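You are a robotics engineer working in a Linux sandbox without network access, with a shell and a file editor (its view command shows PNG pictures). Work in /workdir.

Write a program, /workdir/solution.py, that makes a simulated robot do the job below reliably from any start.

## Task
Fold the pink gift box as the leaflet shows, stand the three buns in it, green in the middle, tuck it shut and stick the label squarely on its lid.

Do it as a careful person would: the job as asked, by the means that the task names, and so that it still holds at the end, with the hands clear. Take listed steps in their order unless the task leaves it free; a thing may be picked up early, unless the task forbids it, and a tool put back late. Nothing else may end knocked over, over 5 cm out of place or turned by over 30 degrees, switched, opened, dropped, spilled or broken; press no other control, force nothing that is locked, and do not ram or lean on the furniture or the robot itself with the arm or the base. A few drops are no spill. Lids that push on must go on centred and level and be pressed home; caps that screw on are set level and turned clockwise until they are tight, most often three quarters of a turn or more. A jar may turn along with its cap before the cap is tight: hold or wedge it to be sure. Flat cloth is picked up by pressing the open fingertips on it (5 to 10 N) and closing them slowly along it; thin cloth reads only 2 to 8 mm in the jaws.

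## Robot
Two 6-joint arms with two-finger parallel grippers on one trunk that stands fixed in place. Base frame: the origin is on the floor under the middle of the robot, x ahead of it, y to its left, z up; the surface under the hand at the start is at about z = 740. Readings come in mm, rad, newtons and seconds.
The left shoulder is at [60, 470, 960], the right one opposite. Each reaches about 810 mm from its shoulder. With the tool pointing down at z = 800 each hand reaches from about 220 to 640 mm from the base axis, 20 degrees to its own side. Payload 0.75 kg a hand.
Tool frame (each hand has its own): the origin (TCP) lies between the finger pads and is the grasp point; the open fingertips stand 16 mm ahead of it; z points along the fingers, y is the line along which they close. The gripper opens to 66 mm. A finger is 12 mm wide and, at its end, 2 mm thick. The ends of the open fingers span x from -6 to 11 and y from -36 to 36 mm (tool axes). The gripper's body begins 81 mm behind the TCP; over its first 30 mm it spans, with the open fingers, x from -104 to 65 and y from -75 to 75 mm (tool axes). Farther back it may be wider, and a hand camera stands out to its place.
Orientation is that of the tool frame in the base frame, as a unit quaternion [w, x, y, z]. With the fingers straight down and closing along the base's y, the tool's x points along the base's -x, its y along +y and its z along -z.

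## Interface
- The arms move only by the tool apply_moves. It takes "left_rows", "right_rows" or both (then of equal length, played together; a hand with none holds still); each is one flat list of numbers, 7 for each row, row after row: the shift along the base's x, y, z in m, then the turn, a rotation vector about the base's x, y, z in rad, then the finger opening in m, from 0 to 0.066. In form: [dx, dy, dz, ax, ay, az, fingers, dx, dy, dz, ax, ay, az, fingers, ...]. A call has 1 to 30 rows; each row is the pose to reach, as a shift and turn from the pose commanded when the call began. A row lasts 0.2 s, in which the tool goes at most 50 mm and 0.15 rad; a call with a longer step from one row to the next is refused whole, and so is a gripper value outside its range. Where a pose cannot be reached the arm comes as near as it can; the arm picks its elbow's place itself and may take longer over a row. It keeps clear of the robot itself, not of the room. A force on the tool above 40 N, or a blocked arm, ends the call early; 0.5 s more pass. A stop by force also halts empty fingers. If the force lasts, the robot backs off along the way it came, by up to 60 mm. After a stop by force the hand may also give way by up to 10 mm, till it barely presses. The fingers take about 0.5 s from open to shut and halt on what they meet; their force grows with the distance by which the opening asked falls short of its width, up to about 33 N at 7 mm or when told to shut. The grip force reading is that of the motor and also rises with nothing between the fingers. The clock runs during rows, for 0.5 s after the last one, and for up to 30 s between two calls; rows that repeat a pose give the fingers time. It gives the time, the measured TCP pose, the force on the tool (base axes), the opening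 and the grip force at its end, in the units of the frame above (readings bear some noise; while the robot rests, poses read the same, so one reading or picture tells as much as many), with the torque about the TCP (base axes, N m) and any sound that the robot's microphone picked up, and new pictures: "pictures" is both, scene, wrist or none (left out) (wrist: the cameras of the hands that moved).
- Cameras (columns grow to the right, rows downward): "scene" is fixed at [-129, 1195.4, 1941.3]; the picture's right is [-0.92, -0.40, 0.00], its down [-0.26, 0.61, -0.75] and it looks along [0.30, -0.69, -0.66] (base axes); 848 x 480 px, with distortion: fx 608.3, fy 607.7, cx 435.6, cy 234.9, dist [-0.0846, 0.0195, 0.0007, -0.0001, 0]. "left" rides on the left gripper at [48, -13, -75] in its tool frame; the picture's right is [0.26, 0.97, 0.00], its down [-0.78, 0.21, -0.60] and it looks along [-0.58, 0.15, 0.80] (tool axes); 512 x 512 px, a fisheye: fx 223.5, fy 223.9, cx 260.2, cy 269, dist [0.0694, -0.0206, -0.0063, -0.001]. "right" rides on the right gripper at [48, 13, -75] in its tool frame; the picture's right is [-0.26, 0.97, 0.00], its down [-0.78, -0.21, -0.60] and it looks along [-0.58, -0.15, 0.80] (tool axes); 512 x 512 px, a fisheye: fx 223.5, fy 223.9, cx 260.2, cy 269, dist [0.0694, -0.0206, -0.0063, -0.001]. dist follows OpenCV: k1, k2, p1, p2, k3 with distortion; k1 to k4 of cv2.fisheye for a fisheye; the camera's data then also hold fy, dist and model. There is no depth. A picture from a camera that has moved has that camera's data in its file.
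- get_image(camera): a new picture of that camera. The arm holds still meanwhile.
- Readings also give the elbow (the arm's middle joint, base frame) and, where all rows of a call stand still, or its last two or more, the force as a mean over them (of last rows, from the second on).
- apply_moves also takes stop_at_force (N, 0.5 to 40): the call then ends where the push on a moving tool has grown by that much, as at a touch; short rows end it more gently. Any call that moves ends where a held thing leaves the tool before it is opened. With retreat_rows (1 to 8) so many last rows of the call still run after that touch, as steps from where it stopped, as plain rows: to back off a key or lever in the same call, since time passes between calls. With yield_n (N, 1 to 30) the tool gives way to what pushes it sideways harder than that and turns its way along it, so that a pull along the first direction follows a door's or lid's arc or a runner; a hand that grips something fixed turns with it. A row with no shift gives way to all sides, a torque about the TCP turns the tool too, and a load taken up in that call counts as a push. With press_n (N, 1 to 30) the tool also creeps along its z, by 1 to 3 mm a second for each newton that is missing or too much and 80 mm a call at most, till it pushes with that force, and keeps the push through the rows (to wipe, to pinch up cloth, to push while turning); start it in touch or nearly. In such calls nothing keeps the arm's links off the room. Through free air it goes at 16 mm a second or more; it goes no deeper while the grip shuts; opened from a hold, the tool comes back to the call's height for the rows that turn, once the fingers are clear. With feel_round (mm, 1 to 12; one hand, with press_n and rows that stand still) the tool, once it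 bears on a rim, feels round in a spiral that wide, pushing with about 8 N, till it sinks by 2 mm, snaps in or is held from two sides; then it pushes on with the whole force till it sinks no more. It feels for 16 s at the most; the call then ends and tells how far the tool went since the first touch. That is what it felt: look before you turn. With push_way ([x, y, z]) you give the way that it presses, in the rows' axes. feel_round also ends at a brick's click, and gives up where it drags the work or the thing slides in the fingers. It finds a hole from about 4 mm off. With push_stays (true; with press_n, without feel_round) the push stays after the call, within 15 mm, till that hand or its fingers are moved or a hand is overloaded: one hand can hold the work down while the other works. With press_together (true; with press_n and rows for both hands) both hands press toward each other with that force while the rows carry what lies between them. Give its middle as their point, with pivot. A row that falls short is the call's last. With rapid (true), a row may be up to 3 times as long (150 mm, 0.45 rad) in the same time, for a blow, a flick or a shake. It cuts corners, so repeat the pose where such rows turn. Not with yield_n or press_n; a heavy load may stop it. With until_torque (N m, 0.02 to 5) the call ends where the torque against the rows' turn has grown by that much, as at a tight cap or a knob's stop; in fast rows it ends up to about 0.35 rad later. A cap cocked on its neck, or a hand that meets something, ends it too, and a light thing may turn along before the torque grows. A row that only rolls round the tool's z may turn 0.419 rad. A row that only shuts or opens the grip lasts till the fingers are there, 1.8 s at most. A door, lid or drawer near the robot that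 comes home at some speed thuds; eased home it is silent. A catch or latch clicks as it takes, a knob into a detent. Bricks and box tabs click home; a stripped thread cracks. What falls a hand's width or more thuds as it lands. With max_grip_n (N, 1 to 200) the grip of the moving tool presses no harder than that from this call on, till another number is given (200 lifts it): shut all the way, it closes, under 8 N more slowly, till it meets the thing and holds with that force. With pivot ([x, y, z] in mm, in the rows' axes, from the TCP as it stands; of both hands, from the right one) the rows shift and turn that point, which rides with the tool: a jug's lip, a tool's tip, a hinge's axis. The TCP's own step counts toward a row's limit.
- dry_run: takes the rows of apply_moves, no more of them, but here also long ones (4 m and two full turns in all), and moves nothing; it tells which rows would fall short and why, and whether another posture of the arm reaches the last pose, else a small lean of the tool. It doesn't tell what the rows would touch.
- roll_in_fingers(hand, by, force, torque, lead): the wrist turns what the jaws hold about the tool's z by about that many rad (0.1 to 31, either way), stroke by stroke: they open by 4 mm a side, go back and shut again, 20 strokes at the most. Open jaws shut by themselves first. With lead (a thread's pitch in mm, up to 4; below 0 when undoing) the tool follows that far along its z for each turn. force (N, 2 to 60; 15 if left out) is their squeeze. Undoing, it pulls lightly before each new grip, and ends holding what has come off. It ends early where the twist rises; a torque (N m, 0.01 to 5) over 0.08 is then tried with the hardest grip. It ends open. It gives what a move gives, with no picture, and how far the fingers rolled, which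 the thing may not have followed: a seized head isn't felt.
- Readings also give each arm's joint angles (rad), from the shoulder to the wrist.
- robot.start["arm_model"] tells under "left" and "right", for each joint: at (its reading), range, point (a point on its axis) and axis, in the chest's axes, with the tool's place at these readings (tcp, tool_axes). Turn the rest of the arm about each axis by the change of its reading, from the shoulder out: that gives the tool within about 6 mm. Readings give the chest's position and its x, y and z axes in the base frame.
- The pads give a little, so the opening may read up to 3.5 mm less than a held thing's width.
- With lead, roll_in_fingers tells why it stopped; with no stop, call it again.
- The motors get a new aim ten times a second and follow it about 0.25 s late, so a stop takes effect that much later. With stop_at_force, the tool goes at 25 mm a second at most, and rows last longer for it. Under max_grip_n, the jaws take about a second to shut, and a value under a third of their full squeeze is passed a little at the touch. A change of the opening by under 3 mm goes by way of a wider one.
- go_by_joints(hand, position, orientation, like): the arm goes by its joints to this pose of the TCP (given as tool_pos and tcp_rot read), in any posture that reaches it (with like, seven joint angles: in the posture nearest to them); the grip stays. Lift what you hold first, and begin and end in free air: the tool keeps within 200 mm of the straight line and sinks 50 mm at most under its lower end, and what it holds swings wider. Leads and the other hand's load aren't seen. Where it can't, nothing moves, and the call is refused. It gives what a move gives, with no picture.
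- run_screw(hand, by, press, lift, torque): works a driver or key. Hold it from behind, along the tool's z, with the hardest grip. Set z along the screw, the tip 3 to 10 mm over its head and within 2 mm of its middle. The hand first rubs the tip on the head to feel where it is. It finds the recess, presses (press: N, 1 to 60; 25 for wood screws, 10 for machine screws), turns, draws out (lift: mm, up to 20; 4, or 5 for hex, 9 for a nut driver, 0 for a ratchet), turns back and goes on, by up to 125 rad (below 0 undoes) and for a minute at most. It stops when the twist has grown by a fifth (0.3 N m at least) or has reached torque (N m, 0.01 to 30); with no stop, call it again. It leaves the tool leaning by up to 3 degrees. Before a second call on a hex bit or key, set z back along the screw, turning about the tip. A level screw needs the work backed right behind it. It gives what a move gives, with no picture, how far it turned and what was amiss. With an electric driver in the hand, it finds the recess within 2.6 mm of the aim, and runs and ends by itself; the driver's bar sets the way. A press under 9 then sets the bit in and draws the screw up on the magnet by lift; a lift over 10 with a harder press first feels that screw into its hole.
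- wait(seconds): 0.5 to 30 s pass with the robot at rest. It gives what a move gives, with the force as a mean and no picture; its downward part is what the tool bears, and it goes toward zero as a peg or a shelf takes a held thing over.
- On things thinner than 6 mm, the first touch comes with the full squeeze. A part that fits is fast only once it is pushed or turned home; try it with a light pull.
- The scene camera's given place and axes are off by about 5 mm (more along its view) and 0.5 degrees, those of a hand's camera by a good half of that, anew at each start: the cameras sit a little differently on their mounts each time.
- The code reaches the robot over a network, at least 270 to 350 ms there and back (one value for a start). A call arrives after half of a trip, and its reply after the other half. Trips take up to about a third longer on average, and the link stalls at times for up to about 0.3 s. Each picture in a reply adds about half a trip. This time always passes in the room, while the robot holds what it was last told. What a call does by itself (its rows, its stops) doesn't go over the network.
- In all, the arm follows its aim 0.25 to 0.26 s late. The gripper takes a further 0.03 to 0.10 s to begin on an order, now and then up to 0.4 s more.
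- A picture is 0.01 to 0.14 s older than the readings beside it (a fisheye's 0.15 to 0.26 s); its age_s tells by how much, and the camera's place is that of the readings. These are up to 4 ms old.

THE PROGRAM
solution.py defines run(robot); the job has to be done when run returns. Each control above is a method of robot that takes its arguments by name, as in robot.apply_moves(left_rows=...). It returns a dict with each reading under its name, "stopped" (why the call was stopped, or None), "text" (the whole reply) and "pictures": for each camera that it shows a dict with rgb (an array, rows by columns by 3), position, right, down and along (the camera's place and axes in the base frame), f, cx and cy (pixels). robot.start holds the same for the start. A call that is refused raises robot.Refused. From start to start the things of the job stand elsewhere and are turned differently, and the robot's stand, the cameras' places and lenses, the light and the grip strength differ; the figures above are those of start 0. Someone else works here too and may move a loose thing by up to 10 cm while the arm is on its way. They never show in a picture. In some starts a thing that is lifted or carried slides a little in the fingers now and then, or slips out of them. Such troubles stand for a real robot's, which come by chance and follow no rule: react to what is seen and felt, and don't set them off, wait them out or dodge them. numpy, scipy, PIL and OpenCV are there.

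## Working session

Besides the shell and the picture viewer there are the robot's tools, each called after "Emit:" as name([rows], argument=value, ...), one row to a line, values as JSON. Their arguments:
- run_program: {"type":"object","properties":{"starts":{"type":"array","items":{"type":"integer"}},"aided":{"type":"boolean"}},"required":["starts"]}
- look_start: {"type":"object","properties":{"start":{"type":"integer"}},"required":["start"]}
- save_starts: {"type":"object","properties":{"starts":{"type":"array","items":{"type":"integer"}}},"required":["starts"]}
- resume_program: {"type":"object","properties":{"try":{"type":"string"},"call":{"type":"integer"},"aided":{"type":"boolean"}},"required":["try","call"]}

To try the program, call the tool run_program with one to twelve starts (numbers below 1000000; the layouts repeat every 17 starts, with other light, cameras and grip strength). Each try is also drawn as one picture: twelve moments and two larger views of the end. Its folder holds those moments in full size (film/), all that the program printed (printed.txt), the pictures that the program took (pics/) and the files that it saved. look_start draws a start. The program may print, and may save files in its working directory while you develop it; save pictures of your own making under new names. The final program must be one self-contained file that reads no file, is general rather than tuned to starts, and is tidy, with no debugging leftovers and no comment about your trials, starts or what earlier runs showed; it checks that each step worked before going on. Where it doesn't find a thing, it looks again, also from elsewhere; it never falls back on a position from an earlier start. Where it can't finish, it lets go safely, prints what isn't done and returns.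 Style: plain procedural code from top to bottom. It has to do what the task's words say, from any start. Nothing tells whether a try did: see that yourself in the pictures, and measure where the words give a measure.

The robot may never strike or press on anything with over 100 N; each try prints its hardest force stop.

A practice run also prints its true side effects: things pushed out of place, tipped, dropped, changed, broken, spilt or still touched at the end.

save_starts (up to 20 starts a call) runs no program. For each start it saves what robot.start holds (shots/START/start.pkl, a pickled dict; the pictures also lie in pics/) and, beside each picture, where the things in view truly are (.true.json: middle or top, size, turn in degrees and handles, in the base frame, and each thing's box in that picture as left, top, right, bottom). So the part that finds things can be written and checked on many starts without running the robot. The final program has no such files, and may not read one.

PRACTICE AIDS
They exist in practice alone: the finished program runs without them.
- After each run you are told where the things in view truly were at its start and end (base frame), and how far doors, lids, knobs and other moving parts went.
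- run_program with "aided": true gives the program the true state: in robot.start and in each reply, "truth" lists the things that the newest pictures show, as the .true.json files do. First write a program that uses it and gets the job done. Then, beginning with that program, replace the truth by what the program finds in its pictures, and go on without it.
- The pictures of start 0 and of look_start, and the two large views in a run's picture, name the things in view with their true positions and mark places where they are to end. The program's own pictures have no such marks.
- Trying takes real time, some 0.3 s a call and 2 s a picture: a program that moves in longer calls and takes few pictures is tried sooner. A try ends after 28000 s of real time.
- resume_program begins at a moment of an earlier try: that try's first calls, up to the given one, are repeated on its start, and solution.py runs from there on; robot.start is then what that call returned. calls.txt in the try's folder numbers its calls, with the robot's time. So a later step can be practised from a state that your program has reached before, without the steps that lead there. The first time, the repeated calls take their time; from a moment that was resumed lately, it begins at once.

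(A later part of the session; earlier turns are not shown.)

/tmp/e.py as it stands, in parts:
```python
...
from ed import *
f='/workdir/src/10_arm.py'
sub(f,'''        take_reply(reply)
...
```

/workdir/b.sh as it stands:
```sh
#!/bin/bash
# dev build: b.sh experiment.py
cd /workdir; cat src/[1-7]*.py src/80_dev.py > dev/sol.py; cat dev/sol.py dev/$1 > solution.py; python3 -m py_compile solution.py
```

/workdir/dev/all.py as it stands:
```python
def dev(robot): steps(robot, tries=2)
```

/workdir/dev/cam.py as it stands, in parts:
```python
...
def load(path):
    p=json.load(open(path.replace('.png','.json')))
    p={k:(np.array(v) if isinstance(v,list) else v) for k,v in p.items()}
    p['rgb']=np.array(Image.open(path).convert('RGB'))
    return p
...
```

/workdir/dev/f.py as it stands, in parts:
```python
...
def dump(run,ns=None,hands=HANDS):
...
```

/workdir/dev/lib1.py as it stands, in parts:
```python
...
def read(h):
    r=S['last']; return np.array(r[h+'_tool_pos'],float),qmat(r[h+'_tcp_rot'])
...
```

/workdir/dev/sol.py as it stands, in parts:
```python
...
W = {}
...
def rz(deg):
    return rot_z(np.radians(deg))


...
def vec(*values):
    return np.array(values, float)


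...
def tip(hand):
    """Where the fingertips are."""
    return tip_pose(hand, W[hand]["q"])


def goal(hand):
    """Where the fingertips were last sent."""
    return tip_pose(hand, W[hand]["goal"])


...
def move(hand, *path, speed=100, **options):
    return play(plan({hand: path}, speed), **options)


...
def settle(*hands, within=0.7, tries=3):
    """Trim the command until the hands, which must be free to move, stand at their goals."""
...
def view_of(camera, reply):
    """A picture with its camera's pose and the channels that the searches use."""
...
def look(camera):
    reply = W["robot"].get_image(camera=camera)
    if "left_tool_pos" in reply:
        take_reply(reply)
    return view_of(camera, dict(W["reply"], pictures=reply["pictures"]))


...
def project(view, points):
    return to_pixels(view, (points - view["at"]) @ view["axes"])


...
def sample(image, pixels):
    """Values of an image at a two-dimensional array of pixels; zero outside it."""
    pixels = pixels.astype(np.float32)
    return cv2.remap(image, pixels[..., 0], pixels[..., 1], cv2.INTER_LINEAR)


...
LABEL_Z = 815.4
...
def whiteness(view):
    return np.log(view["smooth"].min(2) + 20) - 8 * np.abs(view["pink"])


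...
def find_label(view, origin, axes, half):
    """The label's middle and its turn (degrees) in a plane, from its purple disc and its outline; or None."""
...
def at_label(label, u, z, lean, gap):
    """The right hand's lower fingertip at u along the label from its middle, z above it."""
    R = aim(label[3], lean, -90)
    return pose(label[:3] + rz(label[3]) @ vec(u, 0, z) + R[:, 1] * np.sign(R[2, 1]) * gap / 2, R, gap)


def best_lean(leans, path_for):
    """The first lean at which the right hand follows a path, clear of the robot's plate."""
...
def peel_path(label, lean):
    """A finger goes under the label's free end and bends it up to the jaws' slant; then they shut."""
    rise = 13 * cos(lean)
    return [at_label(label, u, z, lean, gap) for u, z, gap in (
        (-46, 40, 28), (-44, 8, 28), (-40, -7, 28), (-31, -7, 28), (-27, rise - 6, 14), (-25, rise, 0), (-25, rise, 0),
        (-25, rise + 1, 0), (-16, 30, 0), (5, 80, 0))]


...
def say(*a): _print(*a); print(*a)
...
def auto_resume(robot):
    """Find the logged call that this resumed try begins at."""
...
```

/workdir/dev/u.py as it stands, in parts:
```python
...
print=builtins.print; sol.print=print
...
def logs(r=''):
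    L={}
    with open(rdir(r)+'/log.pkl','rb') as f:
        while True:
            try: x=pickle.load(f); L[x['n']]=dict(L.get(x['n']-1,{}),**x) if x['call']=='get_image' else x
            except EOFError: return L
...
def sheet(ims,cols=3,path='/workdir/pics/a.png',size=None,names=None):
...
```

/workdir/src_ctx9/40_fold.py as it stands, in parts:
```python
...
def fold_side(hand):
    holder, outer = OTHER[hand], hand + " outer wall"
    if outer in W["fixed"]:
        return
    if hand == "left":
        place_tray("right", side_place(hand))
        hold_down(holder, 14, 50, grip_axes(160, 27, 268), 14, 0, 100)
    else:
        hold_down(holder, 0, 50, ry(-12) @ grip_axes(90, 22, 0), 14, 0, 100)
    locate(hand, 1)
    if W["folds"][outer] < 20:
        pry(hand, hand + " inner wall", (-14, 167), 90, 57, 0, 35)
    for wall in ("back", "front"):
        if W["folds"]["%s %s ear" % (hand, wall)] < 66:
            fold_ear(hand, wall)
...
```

```bash
cd /workdir && sed -i "s#f='/workdir/src/10_arm.py'#f='10_arm.py'#" /tmp/e.py && python3 /tmp/e.py && sed -i 's/grip_axes(160, 27, 268)/grip_axes(160, 27, 244)/' src/40_fold.py && ./b.sh all.py; ./f.sh 0 7; diff /tmp/fake0_before.txt /tmp/fake/0.txt | cut -c1-200 | head -30; . dev/L.sh; L 071 33 418 445 150; L 071 30 428 490 150
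```

```text
0: fake ok 284 calls 865 s [326.  [9] side y [372.  45.   0.]; [259] label 52 
7: fake ok 295 calls 886 s [326.  [9] side y [372.  45.   0.]; [270] label 34 
4a5
>   73 travel:16<grip_back_wall:1 41 rows: l LLW -2 (11 f-)
13c14
<   109 travel:15<grip_back_wall:1 35 rows: hands 10 (4 rail/cam)
---
>   109 travel:16<grip_back_wall:1 35 rows: hands 10 (4 rail/cam)
23,73c24,80
<   143 fold_ear:15<fold_ear:0 17 rows: l LIW 1 (11 eye)
<   145 fold_ear:18<fold_ear:0 12 rows: l LBE 2 (5 f-); l LIW 2 (5 eye)
<   147 fold_ear:15<fold_ear:0 17 rows: l plate 8 (4 rail); l LFE -5 (5 f+)
<   149 fold_ear:18<fold_ear:0 12 rows: l LFE 1 (4 f-)
<   151 lift_side:5<fold_side:19 26 rows: l LIW -6 (9 f+)
<   155 roll_side:27<lock_side:4 27 rows: l LIW -3 (7 f+); l lim 12 (7); l LOW 2 (20 f-); l LWT 3 (20 f-); l LFE -3 (26 f-); l LBE 0 (26 f-); hands 14 (26 rail/eye)
<   156 roll_side:30<lock_side:4 4 rows: hands 15 (0 rail/eye); l LFE -4 (3 f-); l LBE -0 (3 f-); l LIW -2 (3 rail); l LOW 2 (3 f-)
<   157 roll_side:31<lock_side:4 3 rows: l LFE -3 (0 f-); l LBE -1 (2 f-); l LOW 2 (2 f-); l LIW -8 (2 rail)
<   158 roll_side:32<lock_side:4 2 rows: l LFE -5 (1 f-); l LBE -1 (1 f-); l LOW 2 (0 f-); l LIW -9 (1 rail)
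<   159 roll_side:37<lock_side:4 8 rows: l LFE -5 (0 f-); l LBE -1 (0 f-); l LOW -4 (3 f-); l LIW -9 (0 rail)
<   162 press_tab:5<press_tab:0 4 rows: l LOW 1 (3 f-); l LWT -1 (3 f+); l LIW -1 (3 f+)
<   163 press_tab:7<press_tab:0 5 rows: l LOW 1 (0 f-); l LWT -1 (0 f+); l LIW -1 (0 f+)
<   168 carry_box:3<place_tray:4 4 rows: l LFE -2 (3 f+); l LBE 0 (3 f+); l LOW -5 (3 f-); l LWT -5 (3 f-); l LIW -5 (3 f+)
<   169 carry_box:5<place_tray:4 9 rows: l BW -8 (0 f-); l L -14 (0 f-); l TF -14 (0 body); l LLW -11 (1 rail); l LWT -8 (7 f-); l LIW -5 (7 f-); l LOW -5 (7 f-); l LFE -2 (7 f-); l LBE -1 (7 f-)
<   182 box_bun:10<box_buns:18 11 rows: l TF -2 (10 cam)
<   183 travel:15<stand_bun:2 2 rows: l TF -2 (0 cam)
<   184 stand_bun:7<stand_bun:0 2 rows: l TF -2 (0 cam); l L 3 (1 cam)
<   185 stand_bun:11<stand_bun:0 1 rows: l L 3 (0 cam); l TF -1 (0 cam)
<   186 stand_bun:12<stand_bun:0 9 rows: l TF -2 (0 cam)
<   197 box_bun:10<box_buns:18 8 rows: l TF -2 (7 cam)
<   198 travel:15<stand_bun:2 2 rows: l TF -2 (0 cam)
<   199 stand_bun:7<stand_bun:0 2 rows: l TF -2 (0 cam); l L 3 (1 cam)
<   200 stand_bun:11<stand_bun:0 1 rows: l L 3 (0 cam); l TF -1 (0 cam)
[419] see r 2 q0.87 [346 -14 16] err [-0.3 -0.4 0.5] s0.6 L=86/91~3 TF=86/88~1
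[419] MARK tuck call 419 t 1099.3 real 969
[421] label (([ 358. , -341.2, 815.4]), -24.299999999999997)
[423] label 46 (([ 356.9, -341. , 815.4]), -24.625)
[428] picked [(([ -77.1, -316.7, 75. ]), (-34.85431891450787), 1, [814.0, 816.0])]
[429] Trouble: the label has not come off its feeder
[437] see l 1 q0.89 [346 -14 16] err [0.4 0.1 0.1] s0.6 
[439] see l 2 q0.85 [346 -14 16] err [ 0.4 -0. 0.2] s0.6 
[441] label (([ 360.8, -339.9, 815.4]), -18.875)
[443] label 46 (([ 360.5, -339.7, 815.4]), -18.174999999999997)
[429] stop l miss 0.8 -0.8 1.8 F 1.2 -1.4 0.4 g 0.0 | 333 16 741 h16 t0 LLW=90 RLW=89
[430] lid down r miss -4.9 -1.3 -1.9 F -4.3 3.8 3.3 g 54.7 | 327 14 741 h16 t0 BW=91 L=47 TF=70
[431] curl r miss -1.2 -1.1 0.9 F -2.0 -3.1 1.4 g 37.0 | 335 17 741 h16 t0 L=52 TF=112
[431] l miss -0.3 -0.6 0.9 F 5.0 -0.3 -1.6 g 0.0 | 335 17 741 h16 t0 
[432] curl r miss 6.0 3.1 4.1 F -2.0 1.2 7.2 g 45.8 | 331 14 741 h18 t0 L=57 TF=123
[432] l miss -4.3 -1.6 0.7 F 3.3 -0.8 -1.7 g 0.0 | 331 14 741 h18 t0 
[434] shut r miss 7.4 -1.4 16.7 F -2.1 2.5 21.1 g 46.9 | 323 17 744 h16 t2 L=70 TF=110
[440] see r 1 q0.55 [335 14 16] err [6.8 1.1 0.2] s5.2 L=50/42~4 TF=46/68~10
[442] see r 2 q0.88 [328 13 16] err [-0.3 -0. 0.3] s0.6 L=41/42~1 TF=66/68~1
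[442] Trouble: the lid stands at 41 degrees
[450] see l 1 q0.87 [328 13 16] err [-0.8 -0.4 -0.1] s0.6 
[452] see l 2 q0.89 [328 13 16] err [-0.8 -0.3 -0. ] s0.5 
[456] stop l miss -0.1 -0.7 1.6 F 0.6 -1.4 1.7 g 0.0 | 323 16 741 h16 t0 FW=86 L=42 TF=68
[457] lid down r miss -4.2 -0.1 -4.1 F 4.1 -5.0 -0.7 g 50.9 | 324 16 741 h16 t0 L=52 TF=77
[458] curl r miss 0.1 1.1 -1.7 F -0.1 -4.1 0.8 g 39.3 | 324 16 741 h17 t0 TF=114
[458] l miss -0.2 -1.0 1.5 F 4.4 -0.1 -0.9 g 0.0 | 324 16 741 h17 t0 
[459] curl r miss 1.1 1.7 -2.0 F -2.4 -1.5 3.1 g 43.7 | 323 15 741 h17 t0 L=68
[459] l miss -0.6 -1.2 1.6 F 3.0 1.2 -0.5 g 0.0 | 323 15 741 h17 t0 
[461] shut r miss 0.0 1.3 -3.4 F -0.4 -0.5 9.1 g 42.4 | 317 14 741 h17 t0 L=91 TF=88
[467] see r 1 q0.91 [322 10 17] err [-0.5 -0.8 0.2] s1.4 L=80/91~2 TF=88/88~2
[469] see r 2 q0.94 [322 11 17] err [-0.3 -0.4 0.3] s0.6 L=88/91~1 TF=87/88~1
[469] MARK tuck call 469 t 1221.0 real 1084
[471] label (([ 543.4, -352.8, 815.4]), -15.475)
[473] label 52 (([ 542.2, -352.3, 815.4]), -15.75)
[475] picked [(([ 114.6, -412. , 75. ]), (-26.923476650482748), 1, [815.0, 816.0])]
[476] Trouble: the label has not come off its feeder
[484] see l 1 q0.89 [322 10 16] err [-0.6 -0.8 0. ] s0.6 
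[486] see l 2 q0.89 [322 10 17] err [-0.7 -0.7 0.1] s0.6 
[488] label (([ 547.5, -352. , 815.4]), -9.975)
[490] label 52 (([ 546.6, -351.4, 815.4]), -10.5)
```

```bash
cd /workdir && grep -n 'hands\| r ' /tmp/fake/0.txt | awk '$2>=131 && $2<=168' | cut -c1-170; grep -n 'hands\| r ' /tmp/fake/7.txt | awk '$2>=142 && $2<=178' | cut -c1-170;  cd dev; cat > pk.py <<'E'
from u import *
import re
np.set_printoptions(precision=1, suppress=True, linewidth=200)
for d in sorted(sum([glob.glob('/workdir/runs/%s*' % a) for a in sys.argv[1:]], [])):
    T = open(d + '/log.txt').read(); ns = [int(m.group(1)) for m in re.finditer(r'\[(\d+)\] picked', T)]
    if not ns: continue
    L = logs(d)
    for n, m in zip(ns, re.finditer(r'\[(\d+)\] label (\d+) \(array\(\[(.*?)\]\), (?:np.float64\()?(.*?)\)', T)):
        k = int(m.group(1)); f = vec(*eval(m.group(3))); h = float(m.group(4))
        tr = [t for j in range(k - 3, k + 1) for t in L[j].get('truth', []) if t['name'] == 'order label']
        a = L[n - 1]['arms']['right']; W['right'] = a; toff = L[n]['W'].get('toff', np.zeros(3))
        ok = '[%d] Trouble' % (n + 1) not in T
        print(d[14:], n, ok, m.group(2), f[:2], round(h), 'err', tr and (f[:2] - tr[-1]['centre'][:2] - toff[:2]) @ rz(h)[:2, :2], 'q', a['q'], 'miss', (tip('right')[0] - goal('right')[0]) @ rz(h), 'g', L[n]['right_finger_gap'], re.findall(r'\] held (-?[\d.]{3,5})', T)[-1:])
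E
python3 pk.py 071 066 063
```

```text
24:  134 hold_down:4<fold_side:6 10 rows: r TF 2 (1 rail); r L 2 (6 rail); r FW -0 (9 f-); r RFE -1 (7 f-); r ROW 1 (9 f-); r RWT -3 (5 f-); r RIW -3 (5 f-)
25:  142 fold_ear:15<fold_ear:0 17 rows: r FW -0 (0 f-); r L 2 (0 rail); r RFE -1 (0 f-); r ROW 1 (0 f-); r RWT -3 (0 f-); r RIW -3 (0 f-); l LIW 1 (11 eye)
26:  144 fold_ear:18<fold_ear:0 12 rows: l LBE 2 (5 f-); r FW -0 (0 f-); r L 2 (0 rail); r RFE -1 (0 f-); r ROW 1 (0 f-); r RWT -3 (0 f-); r RIW -3 (0 f-); l LIW 2 (5 eye
27:  145 travel:16<fold_ear:13 20 rows: r FW -0 (0 f-); r L 2 (0 rail); r RFE -1 (0 f-); r ROW 1 (0 f-); r RWT -3 (0 f-); r RIW -3 (0 f-)
28:  146 fold_ear:15<fold_ear:0 17 rows: r FW -0 (0 f-); r L 2 (0 rail); r RFE -1 (0 f-); r ROW 1 (0 f-); r RWT -3 (0 f-); r RIW -3 (0 f-); l plate 8 (4 rail); l LFE -5 (
29:  148 fold_ear:18<fold_ear:0 12 rows: r FW -0 (0 f-); r L 2 (0 rail); r RFE -1 (0 f-); r ROW 1 (0 f-); r RWT -3 (0 f-); r RIW -3 (0 f-); l LFE 1 (4 f-)
30:  149 travel:16<lift_side:3 25 rows: r FW -0 (0 f-); r L 2 (0 rail); r RFE -1 (0 f-); r ROW 1 (0 f-); r RWT -3 (0 f-); r RIW -3 (0 f-)
31:  150 lift_side:5<fold_side:19 26 rows: r FW -0 (0 f-); r L 2 (0 rail); r RFE -1 (0 f-); r ROW 1 (0 f-); r RWT -3 (0 f-); r RIW -3 (0 f-); l LIW -6 (9 f+); hands 18 (2
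32:  152 lift_side:7<fold_side:19 12 rows: r FW -0 (0 f-); r L 2 (0 rail); r RFE -1 (0 f-); r ROW 1 (0 f-); r RWT -3 (0 f-); r RIW -3 (0 f-)
33:  153 travel:16<roll_side:24 26 rows: r FW -0 (0 f-); r L 2 (0 rail); r RFE -1 (0 f-); r ROW 1 (0 f-); r RWT -3 (0 f-); r RIW -3 (0 f-)
34:  154 roll_side:27<lock_side:4 27 rows: r FW -0 (0 f-); r L 2 (0 rail); r RFE -1 (0 f-); r ROW 1 (0 f-); r RWT -3 (0 f-); r RIW -3 (0 f-); l LIW -3 (7 f+); l lim 12 (7
35:  155 roll_side:30<lock_side:4 4 rows: hands 8 (0 rail/eye); l LFE -4 (3 f-); l LBE -0 (3 f-); l LIW -2 (3 rail); l LOW 2 (3 f-)
36:  156 roll_side:31<lock_side:4 3 rows: hands 13 (0 rail/eye); l LFE -3 (0 f-); l LBE -1 (2 f-); l LOW 2 (2 f-); l LIW -8 (2 rail)
37:  157 roll_side:32<lock_side:4 2 rows: hands 16 (0 rail/eye); l LFE -5 (1 f-); l LBE -1 (1 f-); l LOW 2 (0 f-); l LIW -9 (1 rail)
38:  158 roll_side:37<lock_side:4 8 rows: hands 17 (0 rail/eye); l LFE -5 (0 f-); l LBE -1 (0 f-); l LOW -4 (3 f-); l LIW -9 (0 rail)
41:  163 let_go:2<fold_side:29 11 rows: r FW -0 (0 f-); r L 2 (0 rail); r RFE -1 (0 f-); r ROW 1 (0 f-); r RWT -3 (0 f-); r RIW -3 (0 f-); r TF 2 (8 rail); hands 15 (10 r
24:  144 hold_down:4<fold_side:6 10 rows: r TF 2 (1 rail); r L 2 (6 rail); r FW -0 (9 f-); r RFE -1 (7 f-); r ROW 1 (9 f-); r RWT -3 (5 f-); r RIW -3 (5 f-)
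25:  152 fold_ear:15<fold_ear:0 17 rows: r FW -0 (0 f-); r L 2 (0 rail); r RFE -1 (0 f-); r ROW 1 (0 f-); r RWT -3 (0 f-); r RIW -3 (0 f-); l LIW 1 (11 eye)
26:  154 fold_ear:18<fold_ear:0 12 rows: l LBE 2 (5 f-); r FW -0 (0 f-); r L 2 (0 rail); r RFE -1 (0 f-); r ROW 1 (0 f-); r RWT -3 (0 f-); r RIW -3 (0 f-); l LIW 2 (5 eye
27:  155 travel:16<fold_ear:13 20 rows: r FW -0 (0 f-); r L 2 (0 rail); r RFE -1 (0 f-); r ROW 1 (0 f-); r RWT -3 (0 f-); r RIW -3 (0 f-)
28:  156 fold_ear:15<fold_ear:0 17 rows: r FW -0 (0 f-); r L 2 (0 rail); r RFE -1 (0 f-); r ROW 1 (0 f-); r RWT -3 (0 f-); r RIW -3 (0 f-); l plate 8 (4 rail); l LFE -5 (
29:  158 fold_ear:18<fold_ear:0 12 rows: r FW -0 (0 f-); r L 2 (0 rail); r RFE -1 (0 f-); r ROW 1 (0 f-); r RWT -3 (0 f-); r RIW -3 (0 f-); l LFE 1 (4 f-)
30:  159 travel:16<lift_side:3 25 rows: r FW -0 (0 f-); r L 2 (0 rail); r RFE -1 (0 f-); r ROW 1 (0 f-); r RWT -3 (0 f-); r RIW -3 (0 f-)
31:  160 lift_side:5<fold_side:19 26 rows: r FW -0 (0 f-); r L 2 (0 rail); r RFE -1 (0 f-); r ROW 1 (0 f-); r RWT -3 (0 f-); r RIW -3 (0 f-); l LIW -6 (9 f+); hands 18 (2
32:  162 lift_side:7<fold_side:19 12 rows: r FW -0 (0 f-); r L 2 (0 rail); r RFE -1 (0 f-); r ROW 1 (0 f-); r RWT -3 (0 f-); r RIW -3 (0 f-)
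33:  163 travel:16<roll_side:24 26 rows: r FW -0 (0 f-); r L 2 (0 rail); r RFE -1 (0 f-); r ROW 1 (0 f-); r RWT -3 (0 f-); r RIW -3 (0 f-)
34:  164 roll_side:27<lock_side:4 27 rows: r FW -0 (0 f-); r L 2 (0 rail); r RFE -1 (0 f-); r ROW 1 (0 f-); r RWT -3 (0 f-); r RIW -3 (0 f-); l LIW -3 (7 f+); l lim 12 (7
35:  165 roll_side:30<lock_side:4 4 rows: hands 8 (0 rail/eye); l LFE -4 (3 f-); l LBE -0 (3 f-); l LIW -2 (3 rail); l LOW 2 (3 f-)
36:  166 roll_side:31<lock_side:4 3 rows: hands 13 (0 rail/eye); l LFE -3 (0 f-); l LBE -1 (2 f-); l LOW 2 (2 f-); l LIW -8 (2 rail)
37:  167 roll_side:32<lock_side:4 2 rows: hands 16 (0 rail/eye); l LFE -5 (1 f-); l LBE -1 (1 f-); l LOW 2 (0 f-); l LIW -9 (1 rail)
38:  168 roll_side:37<lock_side:4 8 rows: hands 17 (0 rail/eye); l LFE -5 (0 f-); l LBE -1 (0 f-); l LOW -4 (3 f-); l LIW -9 (0 rail)
41:  173 let_go:2<fold_side:29 11 rows: r FW -0 (0 f-); r L 2 (0 rail); r RFE -1 (0 f-); r ROW 1 (0 f-); r RWT -3 (0 f-); r RIW -3 (0 f-); r TF 2 (8 rail); hands 15 (10 r
066_start10 433 True 52 [ 496.5 -415. ] 32 err [-9.6  0.9] q [-0.2  0.3  2.4 -1.  -0.7 -1.1] miss [-0.7  1.3 -1.1] g 0.0 ['24.72']
066_start11 422 True 28 [ 291.9 -323.2] -17 err [ 2.2 -0.1] q [ 1.   0.   2.6 -0.9  0.6  0.5] miss [ 0.4 -0.5  0.9] g 0.0 ['24.29']
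066_start14 397 True 52 [ 528.3 -336.3] 8 err [-4.8 -0.5] q [ 0.4  0.3  2.3  0.4 -0.5 -1.8] miss [ 0.4  0.3 -1.8] g 0.0 []
066_start14 426 True 52 [ 532.8 -336.5] 8 err [-5.5 -1.5] q [ 0.4  0.4  2.3  0.4 -0.5 -1.8] miss [-1.2  1.6 -2.4] g 0.0 []
066_start14 452 True 52 [ 533.7 -335.7] 8 err [-4.5 -0.9] q [ 0.4  0.4  2.3  0.4 -0.5 -1.9] miss [0.1 0.4 0.1] g 0.0 []
066_start17 415 True 52 [ 466.1 -350.8] -23 err [-1.7 -1.4] q [ 0.7  0.4  2.3 -1.6  0.8  0.9] miss [0.4 0.5 2. ] g 0.3 ['24.43']
066_start29 428 True 52 [ 467.2 -345.9] -11 err [-2.4 -1.7] q [ 0.7  0.3  2.4 -1.9  0.7  1.1] miss [0.9 2.1 0.1] g 0.0 ['24.63']
071_start19 571 True 52 [ 518.5 -345.7] 4 err [ 0.  -0.4] q [ 0.4  0.3  2.4  0.6 -0.5 -1.8] miss [ 0.8  0.7 -0.3] g 0.0 ['26.76']
071_start20 427 True 52 [ 418.9 -361.7] 5 err [-1.1 -0.3] q [ 0.5  0.2  2.7  0.6 -0.7 -1.7] miss [-0.2  0.3 -0.6] g 0.0 ['28.73']
071_start21 403 True 52 [ 446.6 -347. ] -2 err [2.6 0.4] q [ 0.7  0.3  2.6  0.9 -0.7 -1.9] miss [-0.8  0.1 -0.8] g 0.0 ['32.82']
071_start22 401 True 52 [ 376.6 -381.9] 3 err [ 4.4 -0.4] q [ 0.6  0.1  2.9  0.6 -0.8 -1.7] miss [-0.4 -0.2  1.4] g 0.2 ['25.98']
071_start23 429 True 52 [ 435.8 -339.9] 4 err [1.9 1.2] q [ 0.6  0.2  2.6  0.8 -0.6 -1.8] miss [0.5 0.7 2.6] g 0.4 ['26.74']
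071_start24 407 True 34 [ 319.2 -385.9] -11 err [-1.3 -0. ] q [ 0.8 -0.1  2.8 -1.4  0.5  0.8] miss [2.1 0.5 2.3] g 0.0 ['18.70']
071_start25 392 True 52 [ 410.6 -387.3] 9 err [-0.9 -0.1] q [ 0.3  0.2  2.8  0.3 -0.7 -1.6] miss [ 1.2 -1.2  2. ] g 0.2 ['26.62']
071_start27 388 True 52 [ 496.9 -414.7] 31 err [-9.2  0.8] q [-0.2  0.3  2.4 -1.  -0.7 -1.1] miss [-0.6 -0.2 -0.9] g 0.0 ['24.24']
071_start28 429 True 28 [ 291.8 -324.8] -18 err [ 1.7 -0.6] q [ 1.  -0.   2.6 -0.9  0.6  0.5] miss [ 1.  -1.5  2.6] g 0.0 ['20.86']
071_start30 475 False 52 [ 542.2 -352.3] -16 err [-3.7 -2.4] q [ 0.5  0.4  2.2 -1.8  0.6  0.9] miss [-0.5 -0.7 -0.8] g 0.0 ['24.46']
071_start30 492 True 52 [ 546.6 -351.4] -10 err [-3.7 -1.1] q [ 0.5  0.4  2.2 -1.9  0.6  0.9] miss [-0.5 -0.8 -0.3] g 0.0 ['24.46']
071_start32 430 True 34 [ 320.  -394.3] -34 err [3.  1.7] q [ 0.9  0.   2.6 -1.1  0.7  0.8] miss [ 0.5 -0.9  0.9] g 0.3 ['22.56']
071_start33 428 False 46 [ 356.9 -341. ] -25 err [-0.4  0.5] q [ 1.   0.2  2.5 -1.3  0.8  1. ] miss [0.1 0.1 2. ] g 0.0 ['23.44']
071_start33 448 True 46 [ 360.5 -339.7] -18 err [0.5 0.1] q [ 1.   0.2  2.6 -1.4  0.8  1. ] miss [-0.4 -0.3  1.4] g 0.0 ['23.44']
```

```bash
cd /workdir && sed -i 's/grip_axes(160, 27, 244)/grip_axes(160, 27, 308)/' src/40_fold.py && ./b.sh all.py; ./f.sh 0;  grep -n 'hands\| r ' /tmp/fake/0.txt | awk '$2>=131 && $2<=168' | cut -c1-170 | sed -n '1p;$p;12,14p'; cat src/37_spots.py; sed -n 1,75p src/20_see.py
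```

```text
0: fake ok 284 calls 861 s [326.  [9] side y [372.  45.   0.]; [259] label 52 
24:  133 hold_down:4<fold_side:6 10 rows: r FW -4 (9 f-); r L 2 (6 rail); r RWT -4 (5 f+); r RIW -4 (5 f+); r ROW 1 (6 f+)
35:  154 roll_side:30<lock_side:4 4 rows: hands 10 (0 rail/eye); l LFE -4 (3 f-); l LBE -0 (3 f-); l LIW -2 (3 rail); l LOW 2 (3 f-)
36:  155 roll_side:31<lock_side:4 3 rows: hands 13 (0 rail/eye); l LFE -3 (0 f-); l LBE -1 (2 f-); l LOW 2 (2 f-); l LIW -8 (2 rail)
37:  156 roll_side:32<lock_side:4 2 rows: hands 16 (0 rail/eye); l LFE -5 (1 f-); l LBE -1 (1 f-); l LOW 2 (0 f-); l LIW -9 (1 rail)
42:  163 travel:16<park:1 40 rows: hands 10 (0 rail/rail)


# ---------------------------------------------------------------- seeing buns and the label

RIM = 16.5
LABEL_Z = 815.4


def plane_grid(origin, axes, half_u, half_v, step):
    u, v = np.meshgrid(*[np.arange(-half, half + step / 2, step) for half in (half_u, half_v)], indexing="ij")
    return origin + u[..., None] * axes[:, 0] + v[..., None] * axes[:, 1]


def find_spots(view, colour, radius, grid):
    """Round patches of a colour on a plane, the best first: their scores and their middles."""
    red, green, blue = cv2.split(view["smooth"])
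    if colour == "purple":
        mask = (blue > 1.2 * green + 3) & (blue > 0.98 * red) & (view["pink"] > 0.07)
    else:
        mask = (blue < 0.5 * green - 5) & (red > 0.7 * green) & (red < 1.1 * green)
    mask = sample(mask.astype(np.float32), project(view, grid))
    step = norm(grid[1, 0] - grid[0, 0])
    reach = int(1.5 * radius / step) * step
    far = norm(plane_grid(np.zeros(3), np.eye(3), reach, reach, step)) / radius
    inside, round_it = far < 0.95, (far > 1.25) & (far < 1.5)
    scores = cv2.filter2D(mask, -1, np.float32(inside / inside.sum() - round_it / round_it.sum()), borderType=cv2.BORDER_CONSTANT)
    spots = []
    while scores.max() > 0.45:
        p = grid[np.unravel_index(scores.argmax(), scores.shape)]
        for _ in range(3):
            weight = mask * (norm(grid - p) < 1.3 * radius)
            p = np.tensordot(weight, grid) / weight.sum()
        spots.append((scores.max(), p))
        scores[norm(grid - p) < 2 * radius] = 0
    return spots


def whiteness(view):
    return np.log(view["smooth"].min(2) + 20) - 8 * np.abs(view["pink"])


def find_buns(view, grid):
    """Colour, foot and plainness of each bun whose case has its rim in the grid's plane."""
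    ring = np.array([(cos(a), sin(a), 0) for a in range(0, 360, 6)])
    white, buns = whiteness(view), []
    for colour in ("purple", "green"):
        for _, middle in find_spots(view, colour, 19, grid + 4 * UP):
            tries = plane_grid(middle - 4 * UP, np.eye(3), 8, 8, 1).reshape(-1, 1, 3)
            on, off = (sample(white, project(view, tries + radius * ring)) for radius in (27, 30))
            rim = np.clip(on - off, -0.3, 0.9).mean(1)
            buns.append((colour, tries[rim.argmax(), 0] - RIM * UP, rim.max()))
    return buns


def find_label(view, origin, axes, half):
    """The label's middle and its turn (degrees) in a plane, from its purple disc and its outline; or None."""
    spots = find_spots(view, "purple", 10, plane_grid(origin, axes, half, half, 1))
    sides = [(u, 25 * s, 0, s) for u in range(-32, 33, 4) for s in (1, -1)]
    sides += [(35 * s, v, s, 0) for v in range(-22, 23, 4) for s in (1, -1)]
    points, outs = np.array(sides)[:, :2], np.array(sides)[:, 2:]
    white = whiteness(view)

    def contrast(middle, turned, width):
        flat = (axes @ rz(turned))[:, :2].T
        inner, outer = sample(white, project(view, middle + np.array([points - width * outs, points + width * outs]) @ flat))
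        return np.mean(np.clip(inner - outer, -0.2, 0.9))

    for _, disc in spots[:3]:
        turned = max(range(-180, 180, 2), key=lambda a: contrast(disc - axes @ rz(a)[:, 0] * 21, a, 2.5))
        middle = disc - axes @ rz(turned)[:, 0] * 21
        for step in (1.5, 1, 0.6, 0.4, 0.25):
            tries = [(middle + axes @ vec(u, v, 0) * step, turned + 1.5 * a * step)
                     for u in (0, -1, 1) for v in (0, -1, 1) for a in (0, -1, 1)]
            middle, turned = max(tries, key=lambda x: contrast(*x, 0.4 + step))
        if contrast(middle, turned, 2) > 0.35:
            return middle, turned
    return None


# ---------------------------------------------------------------- cameras

def hand_camera(hand, q, cal=None):
    """True place and axes (right, down, along) of a hand's camera."""
    cal = W[hand]["cal"] if cal is None else cal
    p, R = tip_pose(hand, q, cal)
    place, axes = W[hand]["mount"]
    return p + R @ (place + cal[12:15]), R @ turn(cal[15:18] / 1000) @ axes


def given_camera(picture):
    axes = np.array([picture["right"], picture["down"], picture["along"]], float).T
    return vec(*picture["position"]), turn(turn_of(axes))


def note_cameras():
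    """Note where the cameras sit, and take their colour cast from the pink of the card."""
    start = W["robot"].start
    for hand in HANDS:
        p, R = tip(hand)
        place, axes = given_camera(start["pictures"][hand])
        W[hand]["mount"] = R.T @ (place - p), R.T @ axes
    W["scene"] = given_camera(start["pictures"]["scene"])
    W["balance"] = dict.fromkeys(start["pictures"], np.float32(1))
    for camera in start["pictures"]:
        view = view_of(camera, start)
        card = view["smooth"][(view["pink"] > 0.05) & (view["smooth"][..., 0] > 110)]
        if camera in HANDS and len(card) > 1500:
            tint = np.median(card, 0) / (1.38, 1, 1)
            W["balance"][camera] = np.float32(tint[1] / tint)


def view_of(camera, reply):
    """A picture with its camera's pose and the channels that the searches use."""
    view = dict(reply["pictures"][camera], camera=camera)
    view["joints"] = {hand: read_joints(reply, hand) for hand in HANDS}
    view["gaps"] = {hand: reply[hand + "_finger_gap"] for hand in HANDS}
    view["at"], view["axes"] = W["scene"] if camera == "scene" else hand_camera(camera, view["joints"][camera])
    rgb = view["smooth"] = cv2.GaussianBlur(np.asarray(view["rgb"], np.float32), (0, 0), 0.6) * W["balance"][camera]
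    view["pink"] = rgb @ np.float32([0.65, -1, 0.35]) / (rgb[..., 0] + rgb[..., 1] + 20)
    return view


def look(camera):
    reply = W["robot"].get_image(camera=camera)
    if "left_tool_pos" in reply:
        take_reply(reply)
    return view_of(camera, dict(W["reply"], pictures=reply["pictures"]))


def to_pixels(view, c):
    """Pixels of points given in the camera's axes."""
    d = view["dist"]
    if view["model"] == "fisheye":
        r = np.hypot(c[..., 0], c[..., 1]) + 1e-9
        t = np.arctan2(r, c[..., 2])
        t2 = np.minimum(t * t, 2.0)
        k = t * (1 + t2 * (d[0] + t2 * (d[1] + t2 * (d[2] + t2 * d[3])))) / r
        x, y = k * c[..., 0], k * c[..., 1]
    else:
        depth = np.maximum(c[..., 2], 1)
        a, b = c[..., 0] / depth, c[..., 1] / depth
        r2 = np.minimum(a * a + b * b, 1.5)
        k = 1 + r2 * (d[0] + r2 * (d[1] + r2 * d[4]))
        x = a * k + 2 * d[2] * a * b + d[3] * (r2 + 2 * a * a)
        y = b * k + d[2] * (r2 + 2 * b * b) + 2 * d[3] * a * b
    return np.stack([view["f"] * x + view["cx"], view["fy"] * y + view["cy"]], -1)


def project(view, points):
    return to_pixels(view, (points - view["at"]) @ view["axes"])
```

```bash
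cd /workdir && sed -i 's/grip_axes(160, 27, 308)/grip_axes(160, 27, 268)/' src/40_fold.py && ./b.sh all.py; cd dev; cat > pk2.py <<'E'
from u import *
import re
D = []
for d in sorted(sum([glob.glob('/workdir/runs/%s*' % a) for a in sys.argv[1:]], [])):
    T = open(d + '/log.txt').read(); ns = [int(m.group(1)) for m in re.finditer(r'\[(\d+)\] picked', T)]
    if not ns: continue
    L = logs(d)
    for n, m in zip(ns, re.finditer(r'\[(\d+)\] label (\d+) \(array\(\[(.*?)\]\), (?:np.float64\()?(.*?)\)', T)):
        k = int(m.group(1)); f = vec(*eval(m.group(3))); h = float(m.group(4))
        tr = [t for j in range(k - 3, k + 1) for t in L[j].get('truth', []) if t['name'] == 'order label']
        W.update(L[k]['W']); W.update(L[k]['arms'])
        ok = '[%d] Trouble' % (n + 1) not in T
        held = [float(b) for a, b in re.findall(r'\[(\d+)\] held (-?[\d.]+)', T) if 0 < int(a) - n < 12]
        D.append(dict(name=d[14:], view=view_of('right', L[k]), top=view_of('right', L[k-2]), f=f, h=h, lean=int(m.group(2)), ok=ok, held=held, true=vec(*tr[-1]['centre'][:2]) + W['toff'][:2]))
pickle.dump(D, open('/tmp/pk.pkl', 'wb'))
sheet([x['view']['rgb'] for x in D if x['name'] in ('071_start21', '071_start24', '071_start27', '071_start30', '071_start33')][:6], 3, size=400)
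E
python3 pk2.py 071 066
```

```text
Traceback (most recent call last):
  File "/workdir/dev/pk2.py", line 14, in <module>
    D.append(dict(name=d[14:], view=view_of('right', L[k]), top=view_of('right', L[k-2]), f=f, h=h, lean=int(m.group(2)), ok=ok, held=held, true=vec(*tr[-1]['centre'][:2]) + W['toff'][:2]))
                                                                ~~~~~~~^^^^^^^^^^^^^^^^^
  File "/workdir/dev/sol.py", line 438, in view_of
    view = dict(reply["pictures"][camera], camera=camera)
                ~~~~~~~~~~~~~~~~~^^^^^^^^
KeyError: 'right'
```

View /workdir/pics/a.png

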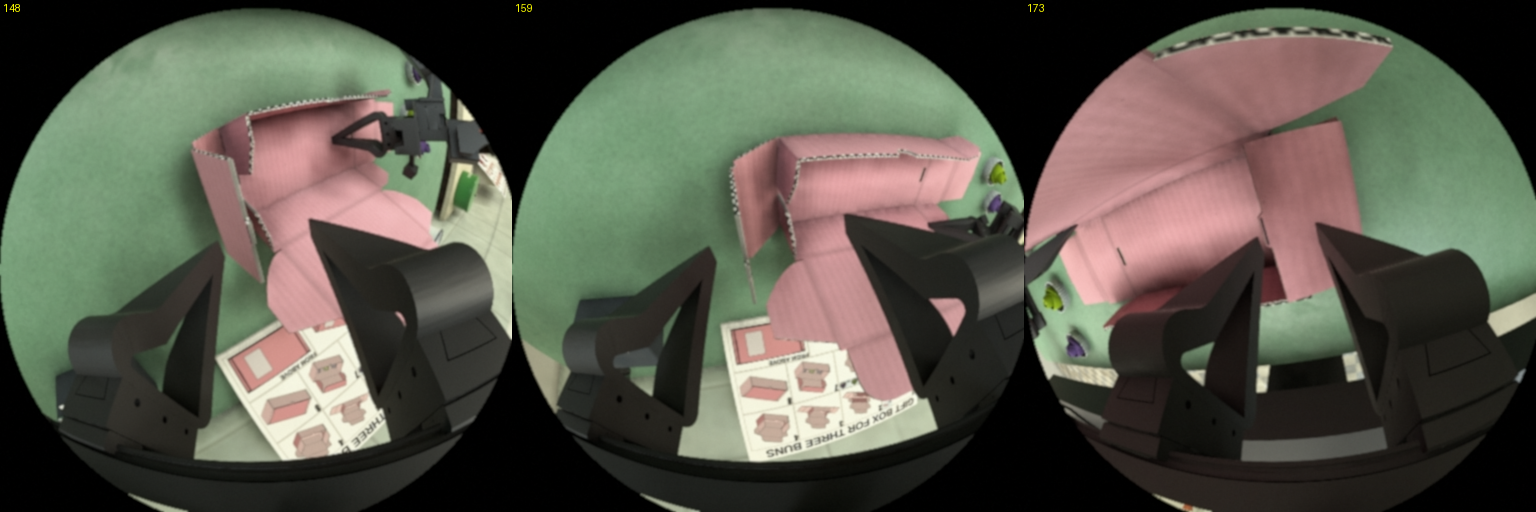

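```bash
cd /workdir/dev; sed -i "s/top=view_of('right', L\[k-2\])/top=view_of('right', [L[j] for j in range(k-5,k) if L[j]['call']=='get_image'][-1])/" pk2.py; python3 pk2.py 071 066
```

```text
(no output)
```

View /workdir/pics/a.png

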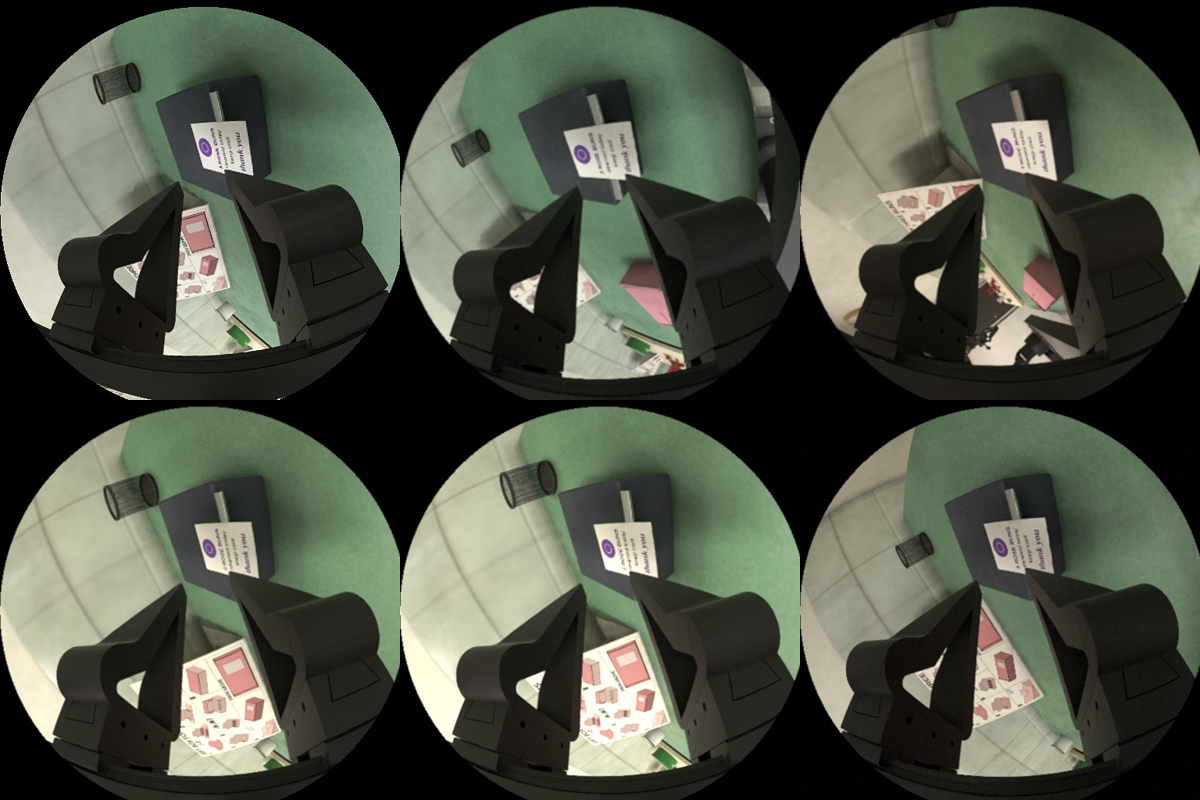

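```bash
cd /workdir/dev; cat > pk3.py <<'E'
from u import *
from scipy.optimize import minimize
np.set_printoptions(precision=1, suppress=True, linewidth=200)
sides = [(u, 25 * s, 0, s) for u in range(-32, 33, 4) for s in (1, -1)]
sides += [(35 * s, v, s, 0) for v in range(-22, 23, 4) for s in (1, -1)]
points, outs = np.array(sides)[:, :2], np.array(sides)[:, 2:]
def fit(view, f, h, lin):
    white = view['smooth'].min(2) / 200 if lin else whiteness(view)
    def cost(x, width):
        flat = rz(h + x[3])[:, :2].T
        inner, outer = sample(white, project(view, f + x[:3] + np.array([points - width * outs, points + width * outs]) @ flat))
        return -np.mean(np.clip(inner - outer, -0.2, 1.9))
    x = np.zeros(4)
    for w in (2, 1):
        x = minimize(cost, x, args=(w,), method='Nelder-Mead', options=dict(initial_simplex=x + np.r_[np.zeros((1, 4)), np.eye(4) * w], xatol=0.02)).x
    return np.r_[x[:3] @ rz(h), x[3]]
for x in pickle.load(open('/tmp/pk.pkl', 'rb')):
    print(x['name'], x['lean'], x['ok'], np.array(x['held']), fit(x['view'], x['f'], x['h'], 0), fit(x['view'], x['f'], x['h'], 1), (x['view']['at'] - x['f']) @ rz(x['h']))
E
python3 pk3.py
```

```text
066_start10 52 True [24.7] [-1.6 -0.3  1.5 -0.2] [-1.9 -0.1  2.2 -0.9] [-119.8  -45.8   94.4]
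066_start11 28 True [24.3] [-2.  -0.8  3.4  0.2] [-0.9 -0.3  2.  -0. ] [-89.  -45.4 117.7]
066_start14 52 True [] [-1.8 -0.8  1.9  0.3] [-0.5 -0.5  0.9  0.3] [-124.8  -51.3   98. ]
066_start14 52 True [] [-0.3  0.   0.3 -0. ] [ 0.5  0.4 -0.2  0. ] [-124.5  -51.    97.9]
066_start14 52 True [] [-1.9 -0.9  1.9  0.6] [-0.5 -0.5  0.9  0.6] [-125.   -51.1   96.8]
066_start17 52 True [24.4] [-1.8 -0.6  2.1 -0.2] [-0.5 -0.1  1.  -0.3] [-115.8  -41.6   94.5]
066_start29 52 True [24.6] [-0.6  0.2  0.7 -1.1] [ 0.2  0.4 -0.2 -1. ] [-114.8  -42.4   98.5]
071_start19 52 True [26.8] [-0.3 -0.1  0.5 -0. ] [-0.1  0.2  0.9 -0.1] [-119.9  -46.    97.1]
071_start20 52 True [28.7] [-1.3 -0.4  1.3  0.2] [-0.7 -0.2  0.8  0.1] [-110.1  -37.9   91.7]
071_start21 52 True [32.8] [-2.2 -0.7  2.4 -0.6] [-1.2 -0.3  1.5 -0.3] [-120.2  -47.8   97.7]
071_start22 52 True [26.] [-3.7 -0.9  4.3  0.1] [-2.7 -0.4  3.4 -0. ] [-115.   -42.5   91.8]
071_start23 52 True [26.7] [-2.3 -0.7  2.9 -0.2] [-1.3 -0.3  1.9 -0.3] [-116.1  -41.7   99.1]
071_start24 34 True [18.7] [-2.8 -1.3  5.  -0. ] [-1.7 -0.8  3.6  0. ] [-95.6 -47.3 118. ]
071_start25 52 True [26.6] [-2.8 -0.6  2.9 -0.4] [-1.7 -0.3  2.  -0.5] [-117.2  -39.2   94.2]
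071_start27 52 True [24.2] [-1.9 -0.8  2.1  0.2] [-0.7 -0.4  1.3  0.2] [-118.2  -46.8   96.7]
071_start28 28 True [20.9] [-1.2 -0.5  2.1  0.4] [-0.4 -0.1  0.8  0.2] [-84.6 -44.3 119. ]
071_start30 52 False [] [-0.8 -0.4  1.   0.3] [-0.1 -0.1  0.3  0.2] [-114.5  -49.    97.8]
071_start30 52 True [24.5] [-2.2 -0.9  2.6 -0.1] [-1.1 -0.5  1.6 -0. ] [-115.   -49.3   97.8]
071_start32 34 True [22.6] [-2.2 -0.7  3.4 -0.6] [-1.7 -0.5  2.8 -0.6] [-95.9 -40.3 112.7]
071_start33 46 False [] [-2.2 -0.8  2.8  0.1] [-0.8 -0.3  1.5  0.1] [-108.4  -45.6  105.3]
071_start33 46 True [23.4] [-2.9 -1.   4.1 -0.7] [-1.6 -0.6  2.9 -0.5] [-110.2  -44.4  105.1]
```

```bash
cd /workdir; cat dev/e38.py; echo 071 > dev/from.txt; cat > dev/e40.py <<'E'
def dev(robot):
    auto_resume(robot)
    found = find_label(look("right"), tip("right")[0] * (1, 1, 0) + vec(45, 0, LABEL_Z), np.eye(3), 90)
    label = np.r_[found]
    lean = best_lean((52, 46, 40, 34, 28, 22, 58), lambda lean: peel_path(label, lean))
    path = peel_path(label, lean)
    def show(tag):
        look("right"); say(tag, (tip("right")[0] - goal("right")[0]) @ rz(label[3]), W['reply']['right_finger_gap'], [(t['centre'], t['yaw'], t['foot_top_z']) for t in W['reply'].get('truth', []) if t['name'] == 'order label'])
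    move("right", *path[1:3])
    settle("right", within=1.4)
    show(2)
    for k in (3, 4, 5, 7, 8):
        move("right", path[k], speed=22); show(k)
E
./b.sh e40.py; grep '^47[2-4] ' runs/071_start30/calls.txt
```

```text
def dev(robot):
    auto_resume(robot)
    lift_side('right'); locate('right'); square_walls(); roll_side('right'); say(W['clicked'])
472 1230.8 s apply_moves
473 1231.1 s get_image
474 1232.8 s apply_moves
```

Emit:
resume_program(try="071_start30", call=472, aided=true)

```text
start 30: the program ran to its end; ended at 1244 s after 13 calls; force stops 0; side effects: order label is still touched; picture: runs/072_start30/film.png
truly, at the start (base frame, mm): pink gift box middle [329.0, -10.0, 741.0], turned -91.0 degrees; purple cased bun middle [317.0, 340.0, 759.0], turned -96.0 degrees; green cased bun middle [407.0, 286.0, 759.0], turned -58.0 degrees; purple cased bun middle [541.0, 355.0, 759.0], turned 31.0 degrees; order label middle [541.0, -348.0, 815.0], turned -105.0 degrees; pink gift box back wall middle [410.0, -12.0, 741.0], turned to -0.0 degrees (shut 90.0, open 0.0); pink gift box right outer wall middle [327.0, -142.0, 741.0], turned to -0.0 degrees (shut 90.0, open 0.0); pink gift box right back ear middle [406.0, -134.0, 741.0], turned to 0.0 degrees (shut 90.0, open 0.0); pink gift box front wall middle [249.0, -8.0, 741.0], turned to 0.0 degrees (shut 90.0, open 0.0); pink gift box right wall top middle [326.0, -175.0, 741.0], turned to -0.0 degrees (shut 90.0, open 0.0); pink gift box right front ear middle [248.0, -131.0, 741.0], turned to -0.0 degrees (shut 90.0, open 0.0); pink gift box right inner wall middle [325.0, -206.0, 741.0], turned to -0.0 degrees (shut 90.0, open 0.0); pink gift box lid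 middle [489.0, -13.0, 741.0], turned to -0.0 degrees (shut 90.0, open 0.0); pink gift box right lid wing middle [487.0, -126.0, 741.0], turned to 0.0 degrees (shut 90.0, open 0.0); pink gift box left back ear middle [411.0, 111.0, 741.0], turned to 0.0 degrees (shut 90.0, open 0.0); pink gift box left outer wall middle [332.0, 123.0, 741.0], turned to -0.0 degrees (shut 90.0, open 0.0)
truly, at the end (base frame, mm): pink gift box middle [317.0, 14.0, 741.0], turned -73.0 degrees; purple cased bun middle [298.0, 70.0, 762.0], turned -84.0 degrees; green cased bun middle [317.0, 12.0, 762.0], turned -48.0 degrees; purple cased bun middle [343.0, -41.0, 762.0], turned 59.0 degrees; order label middle [548.0, -351.0, 833.0], turned -106.0 degrees; label feeder middle [587.0, -360.0, 777.0], turned -105.0 degrees; pink gift box right wall top middle [346.0, -82.0, 800.0], turned to 87.1 degrees (shut 90.0, open 0.0); pink gift box right back ear middle [373.0, -74.0, 769.0], turned to 89.4 degrees (shut 90.0, open 0.0); pink gift box right outer wall middle [347.0, -85.0, 771.0], turned to 89.5 degrees (shut 90.0, open 0.0); pink gift box left wall top middle [287.0, 109.0, 799.0], turned to 91.0 degrees (shut 90.0, open 0.0); pink gift box right inner wall middle [345.0, -79.0, 772.0], turned to 92.2 degrees (shut 90.0, open 0.0); pink gift box right lid wing middle [345.0, -74.0, 776.0], turned to 89.0 degrees (shut 90.0, open 0.0); pink gift box right front ear middle [316.0, -91.0, 771.0], turned to 89.4 degrees (shut 90.0, open 0.0); pink gift box left back ear middle [314.0, 118.0, 769.0], turned to 89.5 degrees (shut 90.0, open 0.0); pink gift box left outer wall middle [286.0, 113.0, 771.0], turned to 89.5 degrees (shut 90.0, open 0.0); pink gift box left inner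 wall middle [288.0, 106.0, 771.0], turned to 88.3 degrees (shut 90.0, open 0.0)
truly, parts that move: pink gift box back wall turns from 90 (shut) to 0 (open) degrees: -0 at the start, -0.1 to 144.5 on the way, 91.3 at the end; pink gift box right outer wall turns from 90 (shut) to 0 (open) degrees: -0 at the start, -0.3 to 93.8 on the way, 89.5 at the end; pink gift box right back ear turns from 90 (shut) to 0 (open) degrees: 0 at the start, -7.4 to 134.2 on the way, 89.4 at the end; pink gift box front wall turns from 90 (shut) to 0 (open) degrees: 0 at the start, 0 to 149.6 on the way, 85.6 at the end; pink gift box right wall top turns from 90 (shut) to 0 (open) degrees: -0 at the start, -0 to 98.1 on the way, 87.1 at the end; pink gift box right front ear turns from 90 (shut) to 0 (open) degrees: -0 at the start, -32.1 to 143.5 on the way, 89.4 at the end; pink gift box right inner wall turns from 90 (shut) to 0 (open) degrees: -0 at the start, -0.1 to 107.6 on the way, 92.2 at the end; pink gift box lid turns from 90 (shut) to 0 (open) degrees: -0 at the start, -4.7 to 91.3 on the way, 91.3 at the end
2 [-0.4 -0.5 -1. ] 27.6 [([541.0, -348.0, 815.0], -105.0, [815.0, 816.0])]
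3 [-0.4  0.5 -0.2] 27.6 [([541.0, -348.0, 815.0], -105.0, [815.0, 816.0])]
4 [-1.7  0.7 -1.7] 14.4 [([541.0, -348.0, 818.0], -105.0, [815.0, 821.0])]
5 [-0.3  0.3  1.3] 0.0 [([542.0, -349.0, 823.0], -105.0, [815.0, 830.0])]
7 [-0.9  0.4  0.8] 0.0 [([541.0, -349.0, 823.0], -105.0, [815.0, 831.0])]
8 [-0.3  0.1  0.2] 0.0 [([548.0, -351.0, 833.0], -106.0, [815.0, 851.0])]
```

```bash
cd /workdir; python3 - <<'E'
s=open('dev/e40.py').read()
s=s[:s.index("    show(2)")]+'''    move("right", *path[3:9], speed=22); show(8)
    for u, z in ((-11, 42), (-6, 55), (0, 68), (5, 80)):
        move("right", at_label(label, u, z, lean, 0), speed=22); show(z)
'''
open('dev/e40.py','w').write(s)
E
./b.sh e40.py; cd dev; python3 - <<'E'
from u import *
L=logs('072'); sheet([L[n]['pictures']['right']['rgb'][120:340,150:370] for n in L if L[n]['call']=='get_image'][1:],3,size=400)
E
```

```text
(no output)
```

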